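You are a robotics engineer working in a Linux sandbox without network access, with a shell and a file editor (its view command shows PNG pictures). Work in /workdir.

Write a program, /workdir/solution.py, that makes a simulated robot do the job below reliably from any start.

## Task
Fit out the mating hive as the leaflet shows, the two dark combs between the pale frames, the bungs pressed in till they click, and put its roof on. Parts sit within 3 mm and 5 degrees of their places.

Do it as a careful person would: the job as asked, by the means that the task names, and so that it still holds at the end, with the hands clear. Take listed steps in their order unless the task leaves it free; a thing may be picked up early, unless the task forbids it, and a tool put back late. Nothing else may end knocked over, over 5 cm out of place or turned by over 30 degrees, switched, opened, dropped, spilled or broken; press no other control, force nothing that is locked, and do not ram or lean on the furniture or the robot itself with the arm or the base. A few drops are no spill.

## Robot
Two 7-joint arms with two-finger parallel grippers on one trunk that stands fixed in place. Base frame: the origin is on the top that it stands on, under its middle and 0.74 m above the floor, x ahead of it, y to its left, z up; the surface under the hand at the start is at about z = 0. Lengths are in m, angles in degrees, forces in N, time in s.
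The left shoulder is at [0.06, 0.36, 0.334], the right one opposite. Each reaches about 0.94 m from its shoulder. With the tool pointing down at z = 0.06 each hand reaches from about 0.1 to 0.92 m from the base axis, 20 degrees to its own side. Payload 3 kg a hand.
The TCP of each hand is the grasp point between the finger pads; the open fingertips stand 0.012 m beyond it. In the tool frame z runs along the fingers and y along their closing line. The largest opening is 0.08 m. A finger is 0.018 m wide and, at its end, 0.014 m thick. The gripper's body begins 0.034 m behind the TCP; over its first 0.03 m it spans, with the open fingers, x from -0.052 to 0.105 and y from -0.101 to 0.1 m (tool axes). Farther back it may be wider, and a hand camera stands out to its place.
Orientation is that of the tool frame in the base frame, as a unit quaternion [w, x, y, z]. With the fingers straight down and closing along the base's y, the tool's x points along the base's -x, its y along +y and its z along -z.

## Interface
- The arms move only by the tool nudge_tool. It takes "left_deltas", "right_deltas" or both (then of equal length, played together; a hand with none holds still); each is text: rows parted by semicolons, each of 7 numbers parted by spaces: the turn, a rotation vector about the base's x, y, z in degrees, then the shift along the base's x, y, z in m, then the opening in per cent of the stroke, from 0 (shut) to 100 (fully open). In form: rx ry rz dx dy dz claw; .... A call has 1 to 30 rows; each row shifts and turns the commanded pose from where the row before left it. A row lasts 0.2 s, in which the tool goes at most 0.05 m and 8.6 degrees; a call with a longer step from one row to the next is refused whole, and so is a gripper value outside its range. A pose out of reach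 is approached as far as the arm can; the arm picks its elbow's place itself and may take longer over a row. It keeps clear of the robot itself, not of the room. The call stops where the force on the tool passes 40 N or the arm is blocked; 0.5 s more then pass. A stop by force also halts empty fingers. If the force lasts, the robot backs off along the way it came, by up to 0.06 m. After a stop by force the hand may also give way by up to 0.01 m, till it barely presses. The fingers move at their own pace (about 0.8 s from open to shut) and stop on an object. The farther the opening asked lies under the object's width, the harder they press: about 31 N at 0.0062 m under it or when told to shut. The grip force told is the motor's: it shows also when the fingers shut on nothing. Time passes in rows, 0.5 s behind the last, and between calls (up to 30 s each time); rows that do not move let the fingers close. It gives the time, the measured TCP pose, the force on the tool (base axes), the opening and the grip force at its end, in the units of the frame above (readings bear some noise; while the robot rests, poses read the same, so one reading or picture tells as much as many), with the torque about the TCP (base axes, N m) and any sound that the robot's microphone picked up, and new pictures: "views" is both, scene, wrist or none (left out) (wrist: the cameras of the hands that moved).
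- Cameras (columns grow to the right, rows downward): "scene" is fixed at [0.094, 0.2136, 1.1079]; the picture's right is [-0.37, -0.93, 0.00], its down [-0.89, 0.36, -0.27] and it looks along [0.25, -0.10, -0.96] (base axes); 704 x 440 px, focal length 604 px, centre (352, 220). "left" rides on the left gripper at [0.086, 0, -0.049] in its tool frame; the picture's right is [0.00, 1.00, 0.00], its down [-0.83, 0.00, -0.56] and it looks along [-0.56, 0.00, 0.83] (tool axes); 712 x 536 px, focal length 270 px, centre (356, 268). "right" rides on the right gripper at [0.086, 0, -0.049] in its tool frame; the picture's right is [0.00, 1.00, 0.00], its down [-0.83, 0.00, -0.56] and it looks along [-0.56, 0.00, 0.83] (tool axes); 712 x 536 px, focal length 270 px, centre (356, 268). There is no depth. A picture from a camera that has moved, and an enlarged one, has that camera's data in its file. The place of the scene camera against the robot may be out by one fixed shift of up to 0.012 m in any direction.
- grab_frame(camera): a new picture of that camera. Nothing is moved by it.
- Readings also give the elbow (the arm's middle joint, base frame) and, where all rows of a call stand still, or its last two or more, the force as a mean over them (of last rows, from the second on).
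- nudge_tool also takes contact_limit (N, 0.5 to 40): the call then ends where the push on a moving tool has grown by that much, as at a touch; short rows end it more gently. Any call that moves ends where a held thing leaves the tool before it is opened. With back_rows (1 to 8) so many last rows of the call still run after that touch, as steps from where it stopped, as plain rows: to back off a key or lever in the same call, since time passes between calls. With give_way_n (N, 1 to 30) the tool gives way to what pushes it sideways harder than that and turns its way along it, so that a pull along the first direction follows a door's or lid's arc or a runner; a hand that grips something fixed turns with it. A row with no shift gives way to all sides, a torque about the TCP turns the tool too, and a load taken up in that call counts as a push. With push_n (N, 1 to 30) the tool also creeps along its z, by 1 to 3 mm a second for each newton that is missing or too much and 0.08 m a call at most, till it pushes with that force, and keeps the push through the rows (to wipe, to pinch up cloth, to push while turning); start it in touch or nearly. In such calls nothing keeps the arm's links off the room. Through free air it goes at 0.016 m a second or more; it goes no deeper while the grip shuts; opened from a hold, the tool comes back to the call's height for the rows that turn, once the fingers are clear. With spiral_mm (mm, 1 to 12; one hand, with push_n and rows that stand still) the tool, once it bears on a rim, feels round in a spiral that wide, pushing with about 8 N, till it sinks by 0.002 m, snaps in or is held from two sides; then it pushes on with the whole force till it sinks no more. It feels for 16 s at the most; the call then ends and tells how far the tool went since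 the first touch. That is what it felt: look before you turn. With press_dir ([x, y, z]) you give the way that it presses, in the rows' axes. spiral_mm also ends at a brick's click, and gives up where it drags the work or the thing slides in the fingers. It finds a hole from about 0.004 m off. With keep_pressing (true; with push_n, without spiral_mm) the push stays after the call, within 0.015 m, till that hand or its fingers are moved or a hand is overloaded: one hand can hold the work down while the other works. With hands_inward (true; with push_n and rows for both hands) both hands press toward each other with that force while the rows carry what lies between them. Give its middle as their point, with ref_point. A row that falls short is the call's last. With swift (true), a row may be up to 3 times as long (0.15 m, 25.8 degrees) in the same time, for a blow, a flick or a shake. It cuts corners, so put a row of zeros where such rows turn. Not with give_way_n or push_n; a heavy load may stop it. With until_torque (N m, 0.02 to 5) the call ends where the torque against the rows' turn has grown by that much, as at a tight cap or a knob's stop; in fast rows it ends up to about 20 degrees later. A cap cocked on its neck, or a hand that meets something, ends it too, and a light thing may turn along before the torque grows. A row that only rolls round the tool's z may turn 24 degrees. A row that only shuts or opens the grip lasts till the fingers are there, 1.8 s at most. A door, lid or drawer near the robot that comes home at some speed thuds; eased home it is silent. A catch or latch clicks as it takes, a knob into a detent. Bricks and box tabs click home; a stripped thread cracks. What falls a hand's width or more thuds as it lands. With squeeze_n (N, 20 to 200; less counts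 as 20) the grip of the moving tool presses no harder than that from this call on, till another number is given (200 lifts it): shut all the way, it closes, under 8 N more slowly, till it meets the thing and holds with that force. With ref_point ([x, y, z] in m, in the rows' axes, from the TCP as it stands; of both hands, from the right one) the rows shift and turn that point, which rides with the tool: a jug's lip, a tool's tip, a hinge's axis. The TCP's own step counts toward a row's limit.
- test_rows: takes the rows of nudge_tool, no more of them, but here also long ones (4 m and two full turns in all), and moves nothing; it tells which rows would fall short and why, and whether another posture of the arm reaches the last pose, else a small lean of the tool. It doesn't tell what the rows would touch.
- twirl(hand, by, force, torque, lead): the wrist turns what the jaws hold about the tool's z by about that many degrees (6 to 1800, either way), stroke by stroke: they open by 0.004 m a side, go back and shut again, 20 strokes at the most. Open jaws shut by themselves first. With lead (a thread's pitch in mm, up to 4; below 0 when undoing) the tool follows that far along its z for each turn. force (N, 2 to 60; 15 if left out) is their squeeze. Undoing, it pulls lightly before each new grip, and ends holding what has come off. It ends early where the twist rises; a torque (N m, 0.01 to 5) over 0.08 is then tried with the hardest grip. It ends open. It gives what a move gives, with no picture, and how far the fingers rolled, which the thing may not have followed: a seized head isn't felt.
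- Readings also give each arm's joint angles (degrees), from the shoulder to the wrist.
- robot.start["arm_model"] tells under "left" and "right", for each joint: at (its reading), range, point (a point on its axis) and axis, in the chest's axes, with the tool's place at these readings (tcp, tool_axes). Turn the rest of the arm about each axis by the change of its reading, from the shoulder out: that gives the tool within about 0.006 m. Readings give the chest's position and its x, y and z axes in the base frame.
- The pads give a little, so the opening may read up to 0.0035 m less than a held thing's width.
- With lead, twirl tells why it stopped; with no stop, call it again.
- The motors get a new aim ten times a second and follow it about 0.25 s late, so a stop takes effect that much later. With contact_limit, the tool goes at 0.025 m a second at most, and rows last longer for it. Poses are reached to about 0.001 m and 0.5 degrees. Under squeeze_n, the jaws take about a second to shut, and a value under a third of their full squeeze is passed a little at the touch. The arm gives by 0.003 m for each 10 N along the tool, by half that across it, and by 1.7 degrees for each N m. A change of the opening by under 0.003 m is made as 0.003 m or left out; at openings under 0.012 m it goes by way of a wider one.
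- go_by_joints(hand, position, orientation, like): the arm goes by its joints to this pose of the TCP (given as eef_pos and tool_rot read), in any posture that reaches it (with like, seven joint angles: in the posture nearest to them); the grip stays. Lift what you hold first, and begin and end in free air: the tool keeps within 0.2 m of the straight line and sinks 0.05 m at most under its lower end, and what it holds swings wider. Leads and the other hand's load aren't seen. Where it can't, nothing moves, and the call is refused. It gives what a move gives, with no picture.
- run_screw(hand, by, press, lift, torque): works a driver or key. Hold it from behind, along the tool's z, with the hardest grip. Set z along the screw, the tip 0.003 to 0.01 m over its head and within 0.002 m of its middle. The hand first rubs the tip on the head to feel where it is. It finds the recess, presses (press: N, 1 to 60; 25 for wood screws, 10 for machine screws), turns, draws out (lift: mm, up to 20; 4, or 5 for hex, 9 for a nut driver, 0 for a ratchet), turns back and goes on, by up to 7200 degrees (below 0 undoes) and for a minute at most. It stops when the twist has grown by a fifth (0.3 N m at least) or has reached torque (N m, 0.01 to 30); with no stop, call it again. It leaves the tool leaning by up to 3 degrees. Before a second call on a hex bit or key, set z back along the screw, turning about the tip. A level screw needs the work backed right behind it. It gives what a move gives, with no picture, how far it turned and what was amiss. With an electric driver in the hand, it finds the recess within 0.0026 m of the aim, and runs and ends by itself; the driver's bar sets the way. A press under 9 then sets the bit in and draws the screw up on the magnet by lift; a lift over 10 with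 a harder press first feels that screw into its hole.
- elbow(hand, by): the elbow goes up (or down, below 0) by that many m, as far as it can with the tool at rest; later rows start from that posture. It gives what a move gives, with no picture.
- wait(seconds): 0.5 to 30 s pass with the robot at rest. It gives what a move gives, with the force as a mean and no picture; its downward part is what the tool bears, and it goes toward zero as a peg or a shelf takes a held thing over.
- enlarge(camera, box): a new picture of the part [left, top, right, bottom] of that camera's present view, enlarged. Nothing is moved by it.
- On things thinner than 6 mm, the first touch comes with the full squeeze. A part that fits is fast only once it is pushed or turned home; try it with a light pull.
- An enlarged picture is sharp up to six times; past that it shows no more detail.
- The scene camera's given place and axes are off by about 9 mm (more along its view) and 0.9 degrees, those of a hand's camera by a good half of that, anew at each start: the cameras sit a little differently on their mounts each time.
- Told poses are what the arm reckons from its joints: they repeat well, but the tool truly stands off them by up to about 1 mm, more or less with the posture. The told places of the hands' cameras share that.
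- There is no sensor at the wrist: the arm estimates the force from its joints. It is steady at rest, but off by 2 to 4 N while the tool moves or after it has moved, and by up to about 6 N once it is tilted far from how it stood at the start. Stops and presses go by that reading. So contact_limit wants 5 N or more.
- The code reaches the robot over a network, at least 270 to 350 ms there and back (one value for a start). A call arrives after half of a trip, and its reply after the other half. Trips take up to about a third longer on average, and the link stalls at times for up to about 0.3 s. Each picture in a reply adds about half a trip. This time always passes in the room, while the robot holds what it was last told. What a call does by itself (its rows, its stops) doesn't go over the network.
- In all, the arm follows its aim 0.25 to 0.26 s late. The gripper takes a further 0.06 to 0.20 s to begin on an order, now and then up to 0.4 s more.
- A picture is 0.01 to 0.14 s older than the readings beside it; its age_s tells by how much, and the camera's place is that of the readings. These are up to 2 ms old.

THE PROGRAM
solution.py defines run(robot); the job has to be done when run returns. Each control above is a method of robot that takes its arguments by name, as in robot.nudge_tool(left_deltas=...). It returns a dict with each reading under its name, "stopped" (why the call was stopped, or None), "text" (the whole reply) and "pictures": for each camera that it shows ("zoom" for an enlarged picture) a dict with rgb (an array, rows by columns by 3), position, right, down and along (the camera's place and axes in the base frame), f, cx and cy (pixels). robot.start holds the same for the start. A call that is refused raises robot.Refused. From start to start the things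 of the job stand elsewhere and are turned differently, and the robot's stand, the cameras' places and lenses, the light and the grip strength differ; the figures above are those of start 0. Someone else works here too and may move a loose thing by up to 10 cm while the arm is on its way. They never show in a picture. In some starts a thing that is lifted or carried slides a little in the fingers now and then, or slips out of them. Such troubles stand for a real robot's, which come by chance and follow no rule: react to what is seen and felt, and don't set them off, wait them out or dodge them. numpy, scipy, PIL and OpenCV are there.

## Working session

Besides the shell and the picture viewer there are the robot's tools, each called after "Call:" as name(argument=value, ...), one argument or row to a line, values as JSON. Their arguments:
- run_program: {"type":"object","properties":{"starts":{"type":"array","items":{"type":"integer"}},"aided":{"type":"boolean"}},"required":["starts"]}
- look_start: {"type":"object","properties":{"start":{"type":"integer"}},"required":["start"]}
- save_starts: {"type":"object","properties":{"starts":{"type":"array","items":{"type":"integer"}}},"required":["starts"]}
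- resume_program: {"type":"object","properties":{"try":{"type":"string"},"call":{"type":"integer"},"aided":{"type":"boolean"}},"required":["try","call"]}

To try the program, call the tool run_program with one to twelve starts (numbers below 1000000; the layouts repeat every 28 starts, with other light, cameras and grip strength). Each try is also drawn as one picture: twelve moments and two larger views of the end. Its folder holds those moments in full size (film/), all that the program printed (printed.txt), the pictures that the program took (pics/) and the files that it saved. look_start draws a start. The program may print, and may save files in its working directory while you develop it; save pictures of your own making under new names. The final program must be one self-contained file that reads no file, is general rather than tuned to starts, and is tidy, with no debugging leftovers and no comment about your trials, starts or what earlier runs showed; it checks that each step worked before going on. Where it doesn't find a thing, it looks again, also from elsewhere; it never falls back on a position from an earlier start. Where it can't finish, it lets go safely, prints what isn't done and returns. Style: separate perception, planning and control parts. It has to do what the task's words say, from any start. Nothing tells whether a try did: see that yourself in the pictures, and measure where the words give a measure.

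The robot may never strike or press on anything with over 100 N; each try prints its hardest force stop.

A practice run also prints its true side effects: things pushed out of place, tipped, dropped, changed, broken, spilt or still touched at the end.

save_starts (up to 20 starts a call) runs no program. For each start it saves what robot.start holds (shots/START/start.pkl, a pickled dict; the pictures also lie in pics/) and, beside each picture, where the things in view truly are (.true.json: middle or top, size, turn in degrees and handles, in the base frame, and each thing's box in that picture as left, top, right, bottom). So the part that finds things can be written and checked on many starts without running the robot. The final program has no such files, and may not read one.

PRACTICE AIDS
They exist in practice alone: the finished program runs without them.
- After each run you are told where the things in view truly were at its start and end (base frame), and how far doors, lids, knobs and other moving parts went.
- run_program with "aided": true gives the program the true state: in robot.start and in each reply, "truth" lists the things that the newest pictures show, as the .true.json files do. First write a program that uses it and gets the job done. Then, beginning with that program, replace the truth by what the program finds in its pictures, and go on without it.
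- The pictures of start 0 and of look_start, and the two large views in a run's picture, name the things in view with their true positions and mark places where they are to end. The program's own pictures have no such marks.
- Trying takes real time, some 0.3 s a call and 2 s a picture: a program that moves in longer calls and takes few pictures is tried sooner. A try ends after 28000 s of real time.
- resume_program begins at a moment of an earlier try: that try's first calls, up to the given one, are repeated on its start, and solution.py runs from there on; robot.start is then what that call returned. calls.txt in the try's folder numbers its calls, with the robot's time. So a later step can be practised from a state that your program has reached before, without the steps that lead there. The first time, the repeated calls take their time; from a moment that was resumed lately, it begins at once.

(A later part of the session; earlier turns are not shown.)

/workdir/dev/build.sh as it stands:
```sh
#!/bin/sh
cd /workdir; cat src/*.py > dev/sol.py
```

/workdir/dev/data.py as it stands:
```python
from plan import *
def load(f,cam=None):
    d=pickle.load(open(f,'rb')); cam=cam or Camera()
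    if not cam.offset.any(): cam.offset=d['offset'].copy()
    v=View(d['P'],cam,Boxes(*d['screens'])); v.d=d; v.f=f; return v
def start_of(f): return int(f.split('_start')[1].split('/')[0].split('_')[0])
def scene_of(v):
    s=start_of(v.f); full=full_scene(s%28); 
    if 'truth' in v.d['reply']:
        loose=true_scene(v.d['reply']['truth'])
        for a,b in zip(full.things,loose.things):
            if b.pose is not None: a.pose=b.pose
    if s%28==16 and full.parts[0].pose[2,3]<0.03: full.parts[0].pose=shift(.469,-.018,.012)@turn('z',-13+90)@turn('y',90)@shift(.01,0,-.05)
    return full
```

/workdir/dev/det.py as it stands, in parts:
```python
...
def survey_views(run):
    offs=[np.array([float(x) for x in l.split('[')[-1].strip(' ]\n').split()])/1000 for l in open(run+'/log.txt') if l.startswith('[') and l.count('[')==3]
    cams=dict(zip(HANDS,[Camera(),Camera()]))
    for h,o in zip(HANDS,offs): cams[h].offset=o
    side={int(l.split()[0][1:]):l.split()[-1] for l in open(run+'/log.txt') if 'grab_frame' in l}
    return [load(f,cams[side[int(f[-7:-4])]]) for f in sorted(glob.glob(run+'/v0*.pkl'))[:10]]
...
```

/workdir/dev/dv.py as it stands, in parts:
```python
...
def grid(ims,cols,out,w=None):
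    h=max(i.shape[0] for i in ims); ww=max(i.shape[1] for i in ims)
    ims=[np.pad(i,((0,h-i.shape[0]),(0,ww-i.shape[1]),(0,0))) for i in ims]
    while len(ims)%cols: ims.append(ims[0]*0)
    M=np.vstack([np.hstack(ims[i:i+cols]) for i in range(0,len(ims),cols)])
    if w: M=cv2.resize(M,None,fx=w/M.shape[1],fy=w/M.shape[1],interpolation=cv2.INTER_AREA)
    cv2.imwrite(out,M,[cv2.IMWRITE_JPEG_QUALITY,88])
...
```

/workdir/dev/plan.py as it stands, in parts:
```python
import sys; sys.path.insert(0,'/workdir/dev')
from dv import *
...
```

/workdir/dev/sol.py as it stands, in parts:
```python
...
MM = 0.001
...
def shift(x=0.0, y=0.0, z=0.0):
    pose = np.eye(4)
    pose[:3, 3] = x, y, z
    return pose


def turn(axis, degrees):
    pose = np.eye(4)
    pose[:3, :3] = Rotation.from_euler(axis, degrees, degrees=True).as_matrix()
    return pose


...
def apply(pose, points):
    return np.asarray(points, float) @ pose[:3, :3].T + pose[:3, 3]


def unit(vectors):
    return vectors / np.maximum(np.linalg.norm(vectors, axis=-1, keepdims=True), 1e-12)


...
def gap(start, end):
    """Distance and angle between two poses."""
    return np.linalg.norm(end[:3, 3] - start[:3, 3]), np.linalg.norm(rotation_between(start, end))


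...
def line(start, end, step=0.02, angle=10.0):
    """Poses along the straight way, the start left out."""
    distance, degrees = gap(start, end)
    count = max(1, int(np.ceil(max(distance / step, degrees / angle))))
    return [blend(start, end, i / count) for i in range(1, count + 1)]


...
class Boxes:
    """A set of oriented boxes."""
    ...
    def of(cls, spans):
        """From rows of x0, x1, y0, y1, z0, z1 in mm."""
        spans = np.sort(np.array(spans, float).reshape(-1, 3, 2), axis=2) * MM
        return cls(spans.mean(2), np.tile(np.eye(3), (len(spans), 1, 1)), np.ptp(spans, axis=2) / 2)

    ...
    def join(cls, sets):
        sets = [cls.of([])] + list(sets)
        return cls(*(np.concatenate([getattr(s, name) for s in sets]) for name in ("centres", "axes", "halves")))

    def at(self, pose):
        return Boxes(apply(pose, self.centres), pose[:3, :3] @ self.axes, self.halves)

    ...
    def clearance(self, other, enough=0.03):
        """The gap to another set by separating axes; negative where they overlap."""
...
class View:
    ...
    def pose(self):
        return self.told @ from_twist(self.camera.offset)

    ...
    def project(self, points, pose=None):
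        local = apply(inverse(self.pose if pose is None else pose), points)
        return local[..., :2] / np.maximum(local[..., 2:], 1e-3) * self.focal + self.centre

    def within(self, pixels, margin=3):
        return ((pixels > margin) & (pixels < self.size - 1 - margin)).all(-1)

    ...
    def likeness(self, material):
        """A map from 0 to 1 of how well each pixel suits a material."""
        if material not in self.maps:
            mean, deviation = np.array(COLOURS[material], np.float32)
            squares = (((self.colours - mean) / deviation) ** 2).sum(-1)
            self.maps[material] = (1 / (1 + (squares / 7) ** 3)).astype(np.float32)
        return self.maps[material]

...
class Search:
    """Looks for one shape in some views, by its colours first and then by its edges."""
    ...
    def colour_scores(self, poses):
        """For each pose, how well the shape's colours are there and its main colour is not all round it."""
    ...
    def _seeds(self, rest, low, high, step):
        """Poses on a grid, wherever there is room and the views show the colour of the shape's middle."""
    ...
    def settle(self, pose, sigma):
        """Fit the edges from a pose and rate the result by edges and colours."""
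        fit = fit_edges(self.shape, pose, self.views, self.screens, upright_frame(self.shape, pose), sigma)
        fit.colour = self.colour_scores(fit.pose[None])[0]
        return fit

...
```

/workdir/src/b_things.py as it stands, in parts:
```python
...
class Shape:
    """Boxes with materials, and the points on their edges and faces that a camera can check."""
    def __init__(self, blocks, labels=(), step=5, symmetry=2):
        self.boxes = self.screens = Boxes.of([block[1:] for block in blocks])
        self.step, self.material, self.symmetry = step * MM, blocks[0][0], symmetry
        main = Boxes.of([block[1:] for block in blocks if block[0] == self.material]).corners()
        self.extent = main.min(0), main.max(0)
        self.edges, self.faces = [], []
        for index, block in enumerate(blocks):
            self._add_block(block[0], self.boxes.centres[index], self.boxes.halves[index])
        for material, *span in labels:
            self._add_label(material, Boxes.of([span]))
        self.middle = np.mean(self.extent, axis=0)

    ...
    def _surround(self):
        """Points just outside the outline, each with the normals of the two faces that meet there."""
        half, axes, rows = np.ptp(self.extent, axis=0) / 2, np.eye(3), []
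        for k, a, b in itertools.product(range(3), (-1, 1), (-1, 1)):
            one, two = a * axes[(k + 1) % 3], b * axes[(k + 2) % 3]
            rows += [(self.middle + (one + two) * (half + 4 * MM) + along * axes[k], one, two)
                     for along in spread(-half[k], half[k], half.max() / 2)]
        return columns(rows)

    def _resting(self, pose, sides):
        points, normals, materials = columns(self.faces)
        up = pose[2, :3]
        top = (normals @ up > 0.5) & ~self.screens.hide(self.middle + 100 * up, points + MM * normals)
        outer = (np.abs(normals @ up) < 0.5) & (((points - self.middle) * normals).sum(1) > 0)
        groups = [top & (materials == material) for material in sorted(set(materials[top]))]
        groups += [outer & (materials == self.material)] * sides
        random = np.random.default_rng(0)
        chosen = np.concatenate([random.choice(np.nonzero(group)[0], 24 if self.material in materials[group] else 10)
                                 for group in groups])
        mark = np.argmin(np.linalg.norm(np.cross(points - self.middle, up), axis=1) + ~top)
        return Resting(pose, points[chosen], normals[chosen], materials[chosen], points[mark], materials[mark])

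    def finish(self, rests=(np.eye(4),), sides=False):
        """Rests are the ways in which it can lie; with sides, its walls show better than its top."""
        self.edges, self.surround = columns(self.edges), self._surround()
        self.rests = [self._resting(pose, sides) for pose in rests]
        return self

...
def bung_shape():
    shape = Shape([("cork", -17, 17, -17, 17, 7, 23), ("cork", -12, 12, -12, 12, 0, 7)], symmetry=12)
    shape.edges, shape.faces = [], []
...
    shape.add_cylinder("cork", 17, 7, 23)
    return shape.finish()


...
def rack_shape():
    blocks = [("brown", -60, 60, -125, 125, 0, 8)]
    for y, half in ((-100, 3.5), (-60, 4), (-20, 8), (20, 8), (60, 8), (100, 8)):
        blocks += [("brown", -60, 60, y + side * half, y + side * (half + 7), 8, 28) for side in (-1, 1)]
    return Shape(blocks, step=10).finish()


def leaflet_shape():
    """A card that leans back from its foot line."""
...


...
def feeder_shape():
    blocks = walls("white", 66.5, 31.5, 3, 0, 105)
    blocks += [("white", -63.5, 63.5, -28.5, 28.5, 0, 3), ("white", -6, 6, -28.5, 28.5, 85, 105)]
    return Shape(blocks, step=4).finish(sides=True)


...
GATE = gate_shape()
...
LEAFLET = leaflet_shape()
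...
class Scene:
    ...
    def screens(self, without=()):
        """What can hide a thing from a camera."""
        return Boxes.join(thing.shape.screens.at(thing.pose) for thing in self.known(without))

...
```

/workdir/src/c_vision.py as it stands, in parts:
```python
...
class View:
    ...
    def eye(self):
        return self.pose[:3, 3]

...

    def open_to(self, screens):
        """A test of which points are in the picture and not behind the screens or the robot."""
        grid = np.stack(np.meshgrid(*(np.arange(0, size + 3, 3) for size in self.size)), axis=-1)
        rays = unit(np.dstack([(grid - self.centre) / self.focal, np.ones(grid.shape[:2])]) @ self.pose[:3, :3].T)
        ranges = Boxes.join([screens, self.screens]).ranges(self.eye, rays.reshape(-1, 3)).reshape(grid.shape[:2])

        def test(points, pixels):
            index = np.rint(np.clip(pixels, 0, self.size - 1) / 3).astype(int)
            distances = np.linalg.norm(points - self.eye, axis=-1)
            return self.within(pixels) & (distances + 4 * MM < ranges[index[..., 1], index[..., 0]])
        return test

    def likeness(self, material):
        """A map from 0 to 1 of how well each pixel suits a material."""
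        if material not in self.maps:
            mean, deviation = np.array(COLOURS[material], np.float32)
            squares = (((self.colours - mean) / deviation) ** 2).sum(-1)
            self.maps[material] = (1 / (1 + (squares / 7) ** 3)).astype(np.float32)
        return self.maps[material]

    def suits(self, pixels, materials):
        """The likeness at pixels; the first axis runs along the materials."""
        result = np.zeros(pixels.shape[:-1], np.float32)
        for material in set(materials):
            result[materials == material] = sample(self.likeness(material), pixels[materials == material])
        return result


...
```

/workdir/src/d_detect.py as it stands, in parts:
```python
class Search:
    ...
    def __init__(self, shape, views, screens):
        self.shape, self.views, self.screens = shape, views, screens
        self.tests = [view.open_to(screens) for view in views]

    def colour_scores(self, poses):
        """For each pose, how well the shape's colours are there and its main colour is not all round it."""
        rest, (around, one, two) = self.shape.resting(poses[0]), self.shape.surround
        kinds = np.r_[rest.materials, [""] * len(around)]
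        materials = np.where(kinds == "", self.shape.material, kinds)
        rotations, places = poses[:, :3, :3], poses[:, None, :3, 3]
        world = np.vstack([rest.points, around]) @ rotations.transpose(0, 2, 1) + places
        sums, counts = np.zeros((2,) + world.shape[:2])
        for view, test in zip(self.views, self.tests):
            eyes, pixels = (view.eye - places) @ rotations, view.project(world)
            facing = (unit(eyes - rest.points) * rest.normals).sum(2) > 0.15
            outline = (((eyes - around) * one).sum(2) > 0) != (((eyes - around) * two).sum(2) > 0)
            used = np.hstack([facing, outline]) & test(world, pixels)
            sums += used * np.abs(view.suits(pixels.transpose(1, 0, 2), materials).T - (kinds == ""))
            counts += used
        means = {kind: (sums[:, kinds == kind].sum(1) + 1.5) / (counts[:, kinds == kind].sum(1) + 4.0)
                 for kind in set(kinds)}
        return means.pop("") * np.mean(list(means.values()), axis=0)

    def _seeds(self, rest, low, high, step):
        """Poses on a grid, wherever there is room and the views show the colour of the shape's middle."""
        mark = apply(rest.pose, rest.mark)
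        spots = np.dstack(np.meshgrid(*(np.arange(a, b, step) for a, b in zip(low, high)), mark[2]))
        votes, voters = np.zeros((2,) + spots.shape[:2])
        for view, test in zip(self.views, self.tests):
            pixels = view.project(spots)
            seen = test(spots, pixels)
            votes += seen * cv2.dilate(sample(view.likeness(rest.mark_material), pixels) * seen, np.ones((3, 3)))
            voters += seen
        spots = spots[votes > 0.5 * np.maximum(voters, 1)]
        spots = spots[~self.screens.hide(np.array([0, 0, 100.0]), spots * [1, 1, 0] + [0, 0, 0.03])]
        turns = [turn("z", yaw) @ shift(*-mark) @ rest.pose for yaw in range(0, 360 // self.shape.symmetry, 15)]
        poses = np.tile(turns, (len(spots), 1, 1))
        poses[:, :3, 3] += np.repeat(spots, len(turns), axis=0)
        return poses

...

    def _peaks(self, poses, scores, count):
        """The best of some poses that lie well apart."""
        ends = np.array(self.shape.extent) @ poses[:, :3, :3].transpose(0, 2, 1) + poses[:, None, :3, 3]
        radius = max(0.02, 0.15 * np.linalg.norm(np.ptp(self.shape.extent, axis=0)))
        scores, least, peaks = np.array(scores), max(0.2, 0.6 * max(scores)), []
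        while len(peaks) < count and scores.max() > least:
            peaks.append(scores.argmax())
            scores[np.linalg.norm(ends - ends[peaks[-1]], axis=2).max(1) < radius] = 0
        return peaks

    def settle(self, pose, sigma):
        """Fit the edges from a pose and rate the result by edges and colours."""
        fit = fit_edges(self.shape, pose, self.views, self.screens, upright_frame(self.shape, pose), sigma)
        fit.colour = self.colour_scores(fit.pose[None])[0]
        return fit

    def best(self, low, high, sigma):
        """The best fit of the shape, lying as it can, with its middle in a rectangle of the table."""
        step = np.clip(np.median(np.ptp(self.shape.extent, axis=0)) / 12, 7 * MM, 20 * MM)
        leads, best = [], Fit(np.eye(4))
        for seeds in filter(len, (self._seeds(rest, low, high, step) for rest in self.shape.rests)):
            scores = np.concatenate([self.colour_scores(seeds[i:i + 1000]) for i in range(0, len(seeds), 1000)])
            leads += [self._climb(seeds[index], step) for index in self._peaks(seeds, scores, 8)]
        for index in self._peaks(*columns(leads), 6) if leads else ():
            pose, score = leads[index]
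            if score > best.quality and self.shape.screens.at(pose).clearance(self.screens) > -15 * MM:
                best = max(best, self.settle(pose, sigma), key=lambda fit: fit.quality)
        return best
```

```bash
cd /workdir/dev; cat > /tmp/l.py <<'E'
import sys; sys.path.insert(0,'/workdir/dev')
from det import *
for run in ('../runs/016_start1','../runs/015_start9','../runs/016_start14'):
    vs=survey_views(run); true=scene_of(vs[0]); S=Search(LEAFLET,vs,true.hive.boxes)
    T=true.leaflet.pose
    print(S.colour_scores(np.array([shift(y=d/1e3)@T for d in range(-100,101,20)])).round(2), S.colour_scores(np.array([shift(x=d/1e3)@T for d in range(-40,41,10)])).round(2))
    seeds=S._seeds(LEAFLET.rests[0],(0.08,-.9),(true.hive.pose[0,3]+.47,.9),.02); print(len(seeds),min(gap(T,p)[0]+gap(T,p)[1]/300 for p in seeds),apply(T,LEAFLET.rests[0].mark))
ims=[]
for v in vs[2:8]:
    im=(v.likeness('paper')*255).astype(np.uint8)[...,None].repeat(3,2)
    for p in v.project(apply(T,LEAFLET.rests[0].points)): cv2.circle(im,tuple(p.clip(-999,999).astype(int)),4,(0,255,0),-1)
    for p in v.project(apply(T,LEAFLET.surround[0])): cv2.circle(im,tuple(p.clip(-999,999).astype(int)),4,(0,0,255),-1)
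    ims.append(im)
grid(ims,3,'a.jpg',1500)
E
python3 /tmp/l.py
```

```text
[0.44 0.4  0.64 0.52 0.49 0.62 0.54 0.49 0.57 0.74 0.59] [0.57 0.62 0.55 0.59 0.62 0.26 0.13 0.23 0.23]
28896 0.007110390326680571 [0.7263 0.2033 0.1321]
[0.43 0.41 0.5  0.49 0.45 0.54 0.37 0.35 0.37 0.56 0.47] [0.49 0.51 0.52 0.49 0.54 0.33 0.21 0.27 0.19]
26256 0.006922966768510036 [ 0.6733 -0.2617  0.1321]
[0.47 0.36 0.47 0.5  0.48 0.57 0.44 0.42 0.48 0.53 0.48] [0.58 0.57 0.55 0.51 0.57 0.32 0.18 0.28 0.28]
28824 0.016313543083557366 [ 0.6657 -0.045   0.1321]
```

View /workdir/dev/a.jpg

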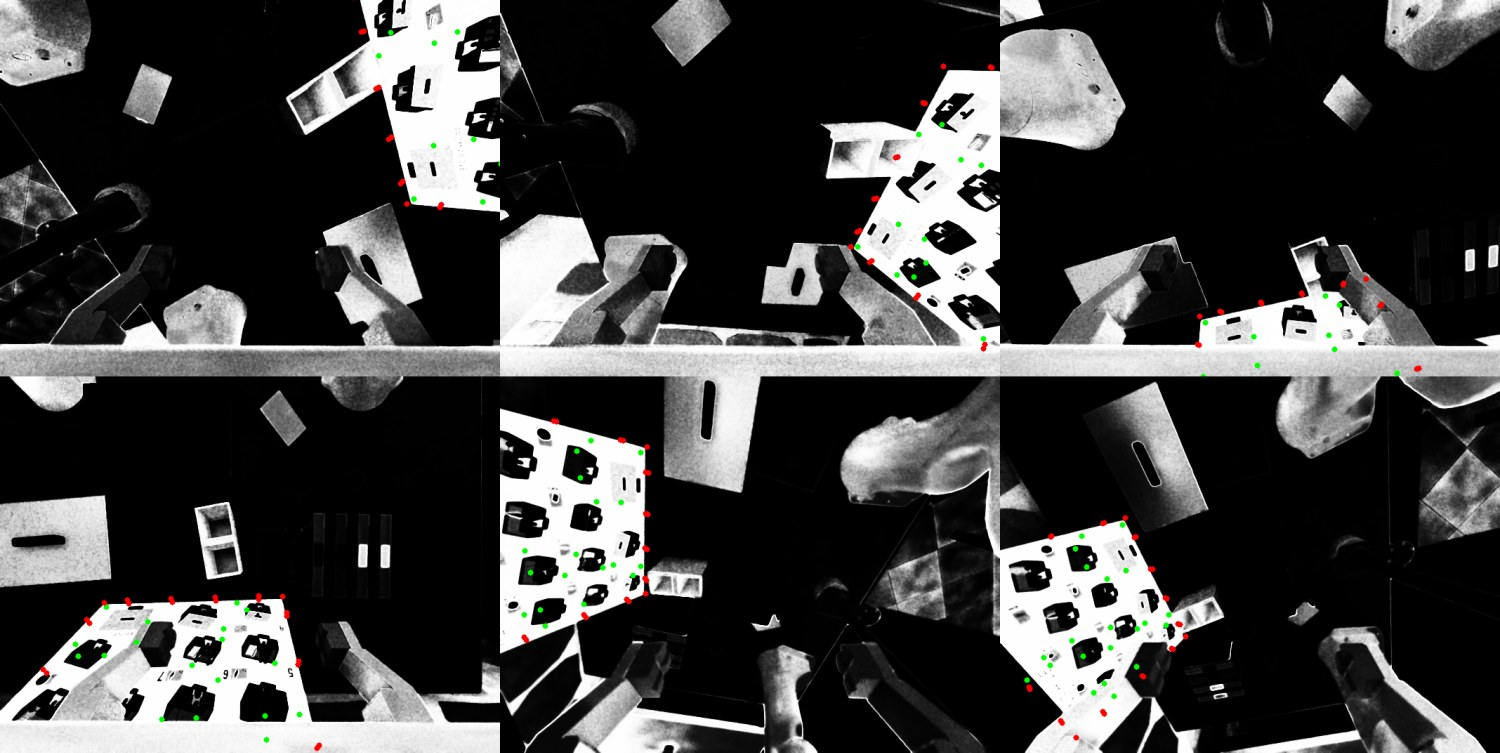

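```bash
cd /workdir; python3 - <<'E'
p='src/b_things.py'; s=open(p).read()
s=s.replace('''    """A card that leans back from its foot line."""
    return Shape([("paper", 0, 3, -210, 210, 0, 315)], step=12, symmetry=1).finish([turn("y", 33)])''','''    """A card that leans back from its foot line; only its margins are plain paper."""
    shape = Shape([("paper", -3, 0, -210, 210, 0, 315)], step=12, symmetry=1)
    shape.faces = [face for face in shape.faces if abs(face[0][1]) > 0.19 or face[0][2] < 0.02]
    return shape.finish([turn("y", 33)])''')
s=s.replace("(half + 4 * MM) + along","(half + max(4 * MM, 0.06 * half.max())) + along")
open(p,'w').write(s)
E
cd dev; sh build.sh
export OMP_NUM_THREADS=1 OPENBLAS_NUM_THREADS=1; python3 det.py ../runs/015_start9 ../runs/016_start{0,16,14} & python3 det.py ../runs/016_start{1,23,24,12}; wait
```

```text
_start1 25s hive 94 52|leaf 82 84|roof 89 88|excl 85 83|comb 85 75|comb 85 63|fram 72 71|fram 79 62|rack 44 48 BAD [ 22. -70.  -0.] 0|boar 95 92|feed 95 61|bung 96 84|bung 93 87|gate 99 88
_start9 27s hive 94 56|leaf 75 69|roof 94 82|excl 90 81|comb 82 77|comb 80 78|fram 78 75|fram 75 71|rack 90 86|boar 96 93|feed 94 69|bung 97 95|bung 91 97|gate 50 55 BAD [-104.   32.    0.] -160
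start23 27s hive 92 55|leaf 82 87|roof 96 84|excl 83 82|comb 87 78|comb 84 71|fram 77 63|fram 80 62|rack 88 82|boar 94 93|feed 95 86|bung 95 97|bung 95 93|gate 91 70
_start0 25s hive 93 55|leaf 81 71|roof 93 84|excl 87 83|comb 87 80|comb 84 70|fram 79 74|fram 85 79|rack 90 84|boar 96 93|feed 95 71|bung 96 96|bung 96 93|gate 66 54 BAD [-100.  -59.   -1.] -10
start24 25s hive 94 54|leaf 78 75|roof 92 75|excl 83 82|comb 83 79|comb 82 68|fram 81 60|fram 86 81|rack 88 86|boar 96 94|feed 95 64|bung 95 93|bung 97 88|gate 89 78
start16 25s hive 93 54|leaf 79 76|roof 90 91|excl 85 83|comb 94 78|comb 88 72|fram 82 65|fram 81 82|rack 65 74 BAD [2. 3. 0.] 0|boar 97 91|feed 90 76|bung 96 92|bung 92 94|gate 87 84
start12 27s hive 93 56|leaf 80 83|roof 92 87|excl 86 82|comb 85 81|comb 82 71|fram 82 70|fram 84 78|rack 90 86|boar 96 94|feed 94 60|bung 97 97|bung 95 97|gate 93 87
start14 27s hive 93 53|leaf 82 80|roof 96 87|excl 85 82|comb 82 75|comb 81 69|fram 82 68|fram 81 79|rack 55 61 BAD [ 1. 32.  0.] -0|boar 95 93|feed 92 76|bung 94 93|bung 96 90|gate 89 89
```

```bash
cd /workdir/dev; cat > /tmp/l.py <<'E'
import sys; sys.path.insert(0,'/workdir/dev')
from det import *
ims=[]
for run in ('../runs/016_start0','../runs/015_start9'):
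    vs=survey_views(run); true=scene_of(vs[0]); g=true.parts[0]; S=Search(GATE,vs,true.screens([g]))
    T=g.pose
    print(S.colour_scores(np.array([shift(y=d/1e3)@T for d in range(-20,21,5)])).round(2), S.colour_scores(np.array([shift(x=d/1e3)@T for d in range(-20,21,5)])).round(2))
    seeds=S._seeds(GATE.rests[0],(0.08,-.9),(true.hive.pose[0,3]+.47,.9),.007); print(len(seeds),min(gap(T,p)[0]+gap(T,p)[1]/1000 for p in seeds),apply(T,GATE.rests[0].mark))
    f=S.settle(T,(3,3,1,.3,.3,2)); print(f.support,f.colour,f.count,GATE.screens.at(T).clearance(S.screens))
    for v,test in zip(vs,S.tests):
        im=(v.likeness('metal')*255).astype(np.uint8)[...,None].repeat(3,2); c=v.project(g.middle).astype(int)
        if not v.within(c,30): continue
        w=apply(T,GATE.rests[0].points); px=v.project(w)
        im2=v.image.astype(np.uint8)[...,::-1].copy()
        for p,o in zip(px,test(w,px)): cv2.circle(im,tuple(p.clip(-999,999).astype(int)),1,(0,255,0) if o else (0,0,255),-1)
        crop=lambda a:cv2.resize(cv2.getRectSubPix(a,(120,120),(float(c[0]),float(c[1]))),None,fx=1.6,fy=1.6)
        ims.append(np.vstack([crop(im2),crop(im)]))
grid(ims,9,'a.jpg')
E
python3 /tmp/l.py
```

```text
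[0.33 0.36 0.37 0.43 0.54 0.47 0.36 0.29 0.26] [0.44 0.45 0.46 0.54 0.54 0.44 0.47 0.56 0.48]
46920 0.003714208694051368 [0.6039 0.082  0.0156]
0.92292154 0.5473798758400575 920 0.0047197547727163
[0.43 0.42 0.43 0.47 0.56 0.46 0.35 0.32 0.26] [0.46 0.47 0.49 0.53 0.56 0.5  0.44 0.45 0.41]
75648 0.004630054261660842 [ 0.5549 -0.287   0.0156]
0.91517264 0.5468716761888733 1377 0.0037221956512417526
```

View /workdir/dev/a.jpg

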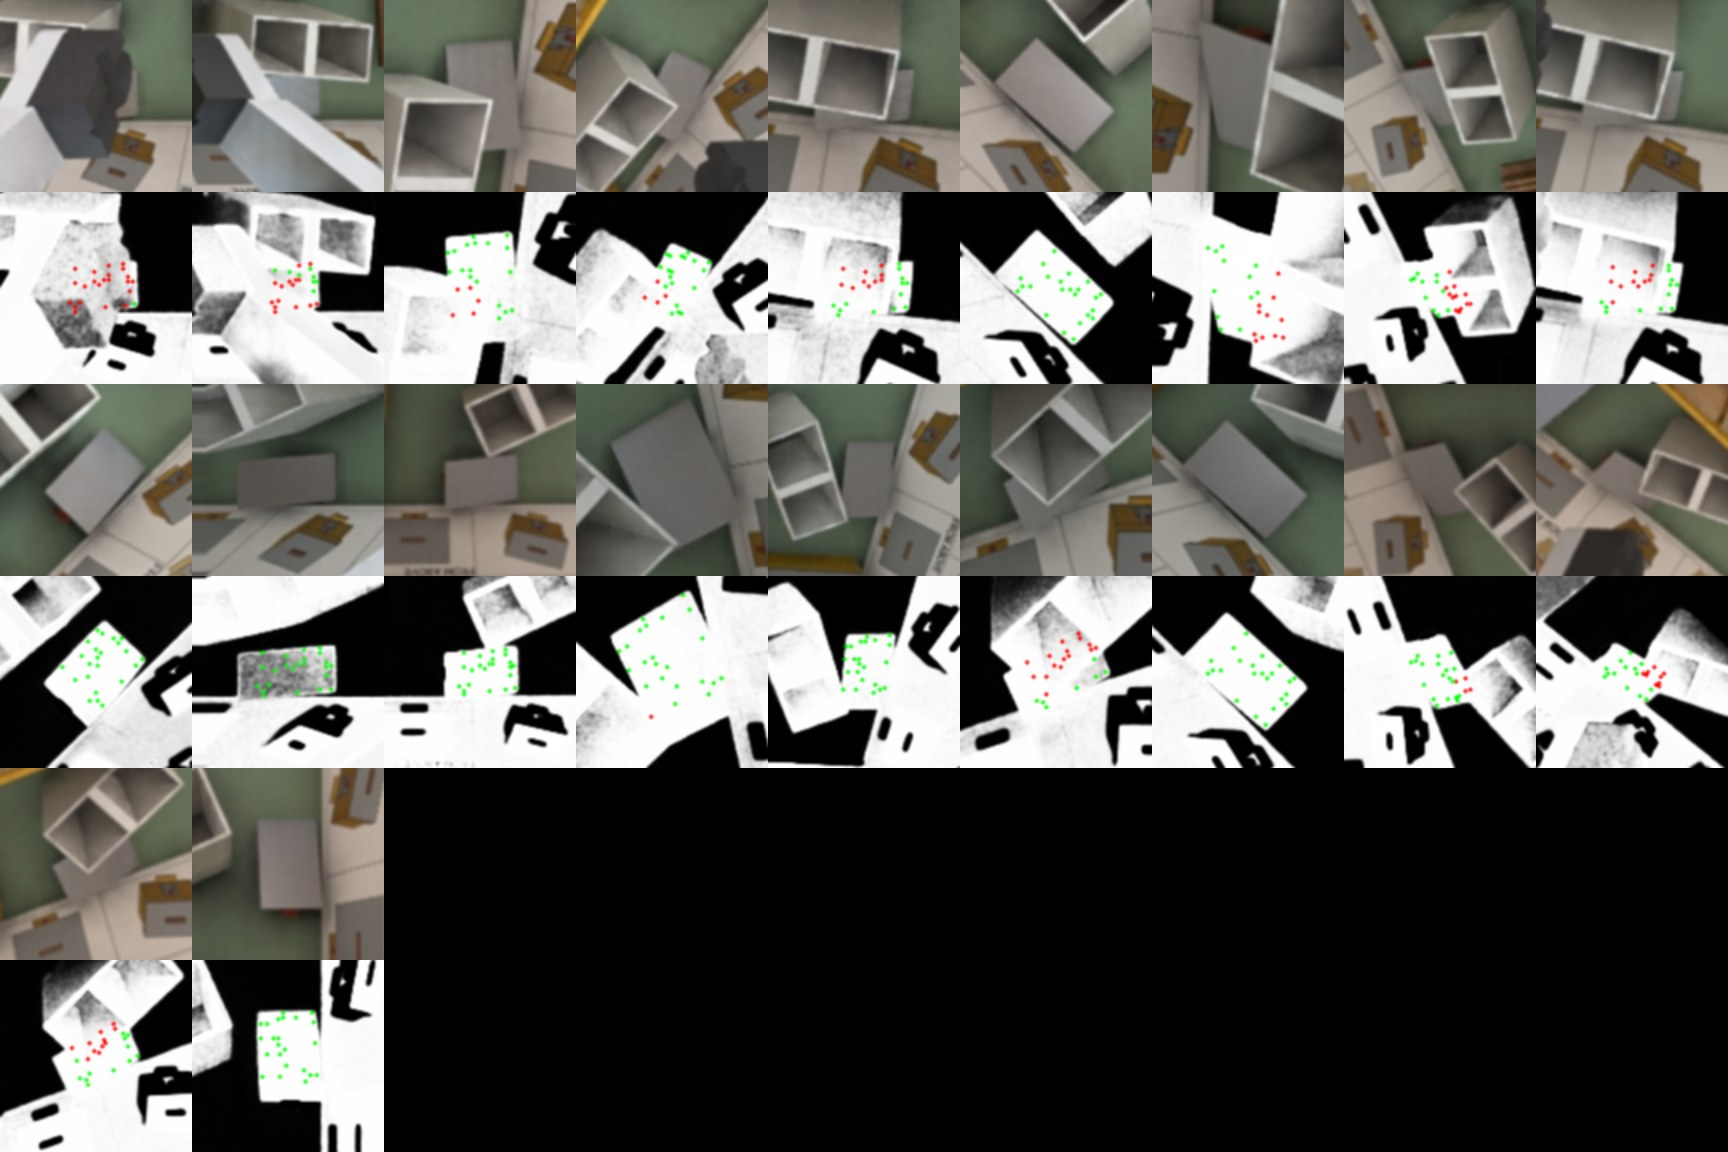

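```bash
cd /workdir; python3 - <<'E'
p='src/b_things.py'; s=open(p).read()
s=s.replace("self.boxes = self.screens = Boxes.of([block[1:] for block in blocks])","self.boxes = self.screens = self.bulk = Boxes.of([block[1:] for block in blocks])")
s=s.replace("shape.screens = Boxes.of([(-12, 12, -12, 12, 8, 22.5)])","shape.screens = shape.bulk = Boxes.of([(-12, 12, -12, 12, 8, 22.5)])")
s=s.replace("    return Shape(blocks, step=4).finish(sides=True)\n","""    shape = Shape(blocks, step=4)
    shape.bulk = Boxes.of([(-66.5, 66.5, -31.5, 31.5, 0, 105)])
    return shape.finish(sides=True)
""")
s=s.replace("thing.shape.screens.at(thing.pose) for thing in self.known","thing.shape.bulk.at(thing.pose) for thing in self.known")
s=s.replace("def _resting(self, pose, sides):","def _resting(self, pose, sides, focus):")
s=s.replace("np.cross(points - self.middle, up), axis=1) + ~top)","np.cross(points - self.middle - np.array(focus) * MM, up), axis=1) + ~top)")
s=s.replace("def finish(self, rests=(np.eye(4),), sides=False):","def finish(self, rests=(np.eye(4),), sides=False, focus=(0, 0, 0)):")
s=s.replace("self._resting(pose, sides) for","self._resting(pose, sides, focus) for")
s=s.replace("return Shape(blocks, step=10).finish()","return Shape(blocks, step=10, symmetry=1).finish(focus=(0, -110, 0))")
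open(p,'w').write(s)
p='src/c_vision.py'; s=open(p).read()
a=s.index("    def open_to("); b=s.index("    def likeness(")
s=s[:a]+'''    def depth_gauge(self, screens):
        """A function that tells how far points lie before the screens and the robot; below 0 they are hidden."""
        grid = np.stack(np.meshgrid(*(np.arange(0, size + 3, 3) for size in self.size)), axis=-1)
        rays = unit(np.dstack([(grid - self.centre) / self.focal, np.ones(grid.shape[:2])]) @ self.pose[:3, :3].T)
        ranges = Boxes.join([screens, self.screens]).ranges(self.eye, rays.reshape(-1, 3)).reshape(grid.shape[:2])

        def gauge(points, pixels):
            index = np.rint(np.clip(pixels, 0, self.size - 1) / 3).astype(int)
            lead = ranges[index[..., 1], index[..., 0]] - np.linalg.norm(points - self.eye, axis=-1)
            return np.where(self.within(pixels), lead, -1.0)
        return gauge

'''+s[b:]
open(p,'w').write(s)
p='src/d_detect.py'; s=open(p).read()
s=s.replace("self.tests = [view.open_to(screens) for view in views]","self.gauges = [view.depth_gauge(screens) for view in views]")
s=s.replace("for view, test in zip(self.views, self.tests):","for view, gauge in zip(self.views, self.gauges):")
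s=s.replace('''            used = np.hstack([facing, outline]) & test(world, pixels)
            sums += used * np.abs(view.suits(pixels.transpose(1, 0, 2), materials).T - (kinds == ""))
            counts += used
''','''            likeness, lead = view.suits(pixels.transpose(1, 0, 2), materials).T, gauge(world, pixels)
            explained = lead < np.where(kinds == "", 1.0, 0.02)
            weights = np.hstack([facing, outline]) * (lead > 0) * (1 - likeness * explained)
            sums += weights * np.abs(likeness - (kinds == ""))
            counts += weights
''')
s=s.replace("seen = test(spots, pixels)","seen = gauge(spots, pixels) > 0.02")
s=s.replace("self.shape.screens.at(pose).clearance(self.screens) > -15 * MM","self.shape.bulk.at(pose).clearance(self.screens) > -15 * MM")
open(p,'w').write(s)
E
cd dev; sh build.sh
export OMP_NUM_THREADS=1 OPENBLAS_NUM_THREADS=1; python3 det.py ../runs/015_start9 ../runs/016_start{0,16,14} & python3 det.py ../runs/016_start{1,23,24,12}; wait
```

```text
_start9 26s hive 94 56|leaf 75 69|roof 94 87|excl 90 81|comb 83 77|comb 80 78|fram 78 75|fram 75 77|rack 91 85|boar 96 93|feed 94 69|bung 97 95|bung 91 97|gate 92 86
_start1 28s hive 94 52|leaf 82 84|roof 89 89|excl 85 83|comb 85 75|comb 85 63|fram 72 71|fram 80 74|rack 91 85|boar 95 92|feed 0 0 BAD [-321. -399.    0.] -2|bung 96 84|bung 59 46 BAD [-1.  3. -0.] -0|gate 99 88
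_start0 25s hive 93 55|leaf 81 71|roof 93 87|excl 87 83|comb 87 80|comb 84 70|fram 79 74|fram 85 79|rack 91 84|boar 96 93|feed 95 75|bung 96 96|bung 97 91|gate 92 82
start23 28s hive 92 55|leaf 82 87|roof 96 87|excl 83 82|comb 87 78|comb 84 71|fram 77 63|fram 88 77|rack 88 82|boar 94 93|feed 95 86|bung 95 97|bung 95 93|gate 91 70
start16 24s hive 93 54|leaf 79 76|roof 90 91|excl 85 83|comb 94 78|comb 88 72|fram 82 65|fram 81 82|rack 89 82|boar 97 91|feed 90 91|bung 96 92|bung 92 94|gate 87 84
start24 24s hive 94 54|leaf 78 75|roof 92 83|excl 83 82|comb 83 79|comb 82 68|fram 81 60|fram 86 81|rack 88 86|boar 96 94|feed 95 69|bung 95 93|bung 97 88|gate 89 78
start14 26s hive 93 53|leaf 82 80|roof 96 87|excl 85 82|comb 82 75|comb 81 69|fram 82 68|fram 81 79|rack 81 65|boar 95 93|feed 92 81|bung 94 93|bung 96 90|gate 89 89
start12 26s hive 93 56|leaf 80 83|roof 92 87|excl 86 82|comb 85 81|comb 82 71|fram 82 70|fram 84 78|rack 90 85|boar 96 94|feed 94 60|bung 97 97|bung 95 97|gate 93 87
```

```bash
cd /workdir; python3 - <<'E'
p='src/d_detect.py'; s=open(p).read()
a=s.index("    def _peaks("); b=s.index("    def settle(")
s=s[:a]+'''    def _peaks(self, poses, scores, count):
        """The best of some poses that lie well apart from each other and not inside another thing."""
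        ends = np.array(self.shape.extent) @ poses[:, :3, :3].transpose(0, 2, 1) + poses[:, None, :3, 3]
        radius = max(0.02, 0.15 * np.linalg.norm(np.ptp(self.shape.extent, axis=0)))
        left, peaks = np.array(scores), []
        while len(peaks) < count and left.max() > max(0.2, 0.6 * scores[peaks].max(initial=0)):
            index = left.argmax()
            free = self.shape.bulk.at(poses[index]).clearance(self.screens) > -15 * MM
            left[np.linalg.norm(ends - ends[index], axis=2).max(1) < (radius if free else radius / 2)] = 0
            peaks += [index] * int(free)
        return peaks

'''+s[b:]
s=s.replace("if score > best.quality and self.shape.bulk.at(pose).clearance(self.screens) > -15 * MM:","if score > best.quality:")
open(p,'w').write(s)
E
cd dev; sh build.sh
export OMP_NUM_THREADS=1 OPENBLAS_NUM_THREADS=1; python3 det.py ../runs/015_start9 ../runs/016_start{0,16,14} & python3 det.py ../runs/016_start{1,23,24,12}; wait
```

```text
_start1 26s hive 94 52|leaf 82 84|roof 89 89|excl 85 83|comb 85 75|comb 85 63|fram 72 71|fram 80 74|rack 91 86|boar 95 92|feed 95 61|bung 96 84|bung 93 87|gate 99 88
_start9 27s hive 94 56|leaf 75 69|roof 94 87|excl 90 81|comb 83 77|comb 80 78|fram 78 75|fram 75 77|rack 91 85|boar 96 93|feed 94 69|bung 97 95|bung 91 97|gate 92 86
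_start0 24s hive 93 55|leaf 81 71|roof 93 87|excl 87 83|comb 87 80|comb 84 70|fram 79 74|fram 85 79|rack 91 84|boar 96 93|feed 95 75|bung 96 96|bung 97 91|gate 92 82
start23 28s hive 92 55|leaf 82 87|roof 96 87|excl 83 82|comb 87 78|comb 84 71|fram 77 63|fram 88 77|rack 88 82|boar 94 93|feed 95 86|bung 95 97|bung 95 93|gate 91 70
start16 24s hive 93 54|leaf 79 76|roof 90 91|excl 85 83|comb 94 78|comb 88 72|fram 82 65|fram 81 82|rack 89 82|boar 97 91|feed 90 91|bung 96 92|bung 92 94|gate 87 84
start24 26s hive 94 54|leaf 78 75|roof 92 83|excl 83 82|comb 83 79|comb 82 68|fram 81 60|fram 86 81|rack 88 86|boar 96 94|feed 95 69|bung 95 93|bung 97 88|gate 89 78
start14 26s hive 93 53|leaf 82 80|roof 96 87|excl 85 82|comb 82 75|comb 81 69|fram 82 68|fram 81 79|rack 81 65|boar 95 93|feed 92 81|bung 94 93|bung 96 90|gate 89 89
start12 28s hive 93 56|leaf 80 83|roof 92 87|excl 86 82|comb 85 81|comb 82 71|fram 82 70|fram 84 79|rack 90 85|boar 96 94|feed 94 60|bung 97 97|bung 95 97|gate 93 87
```

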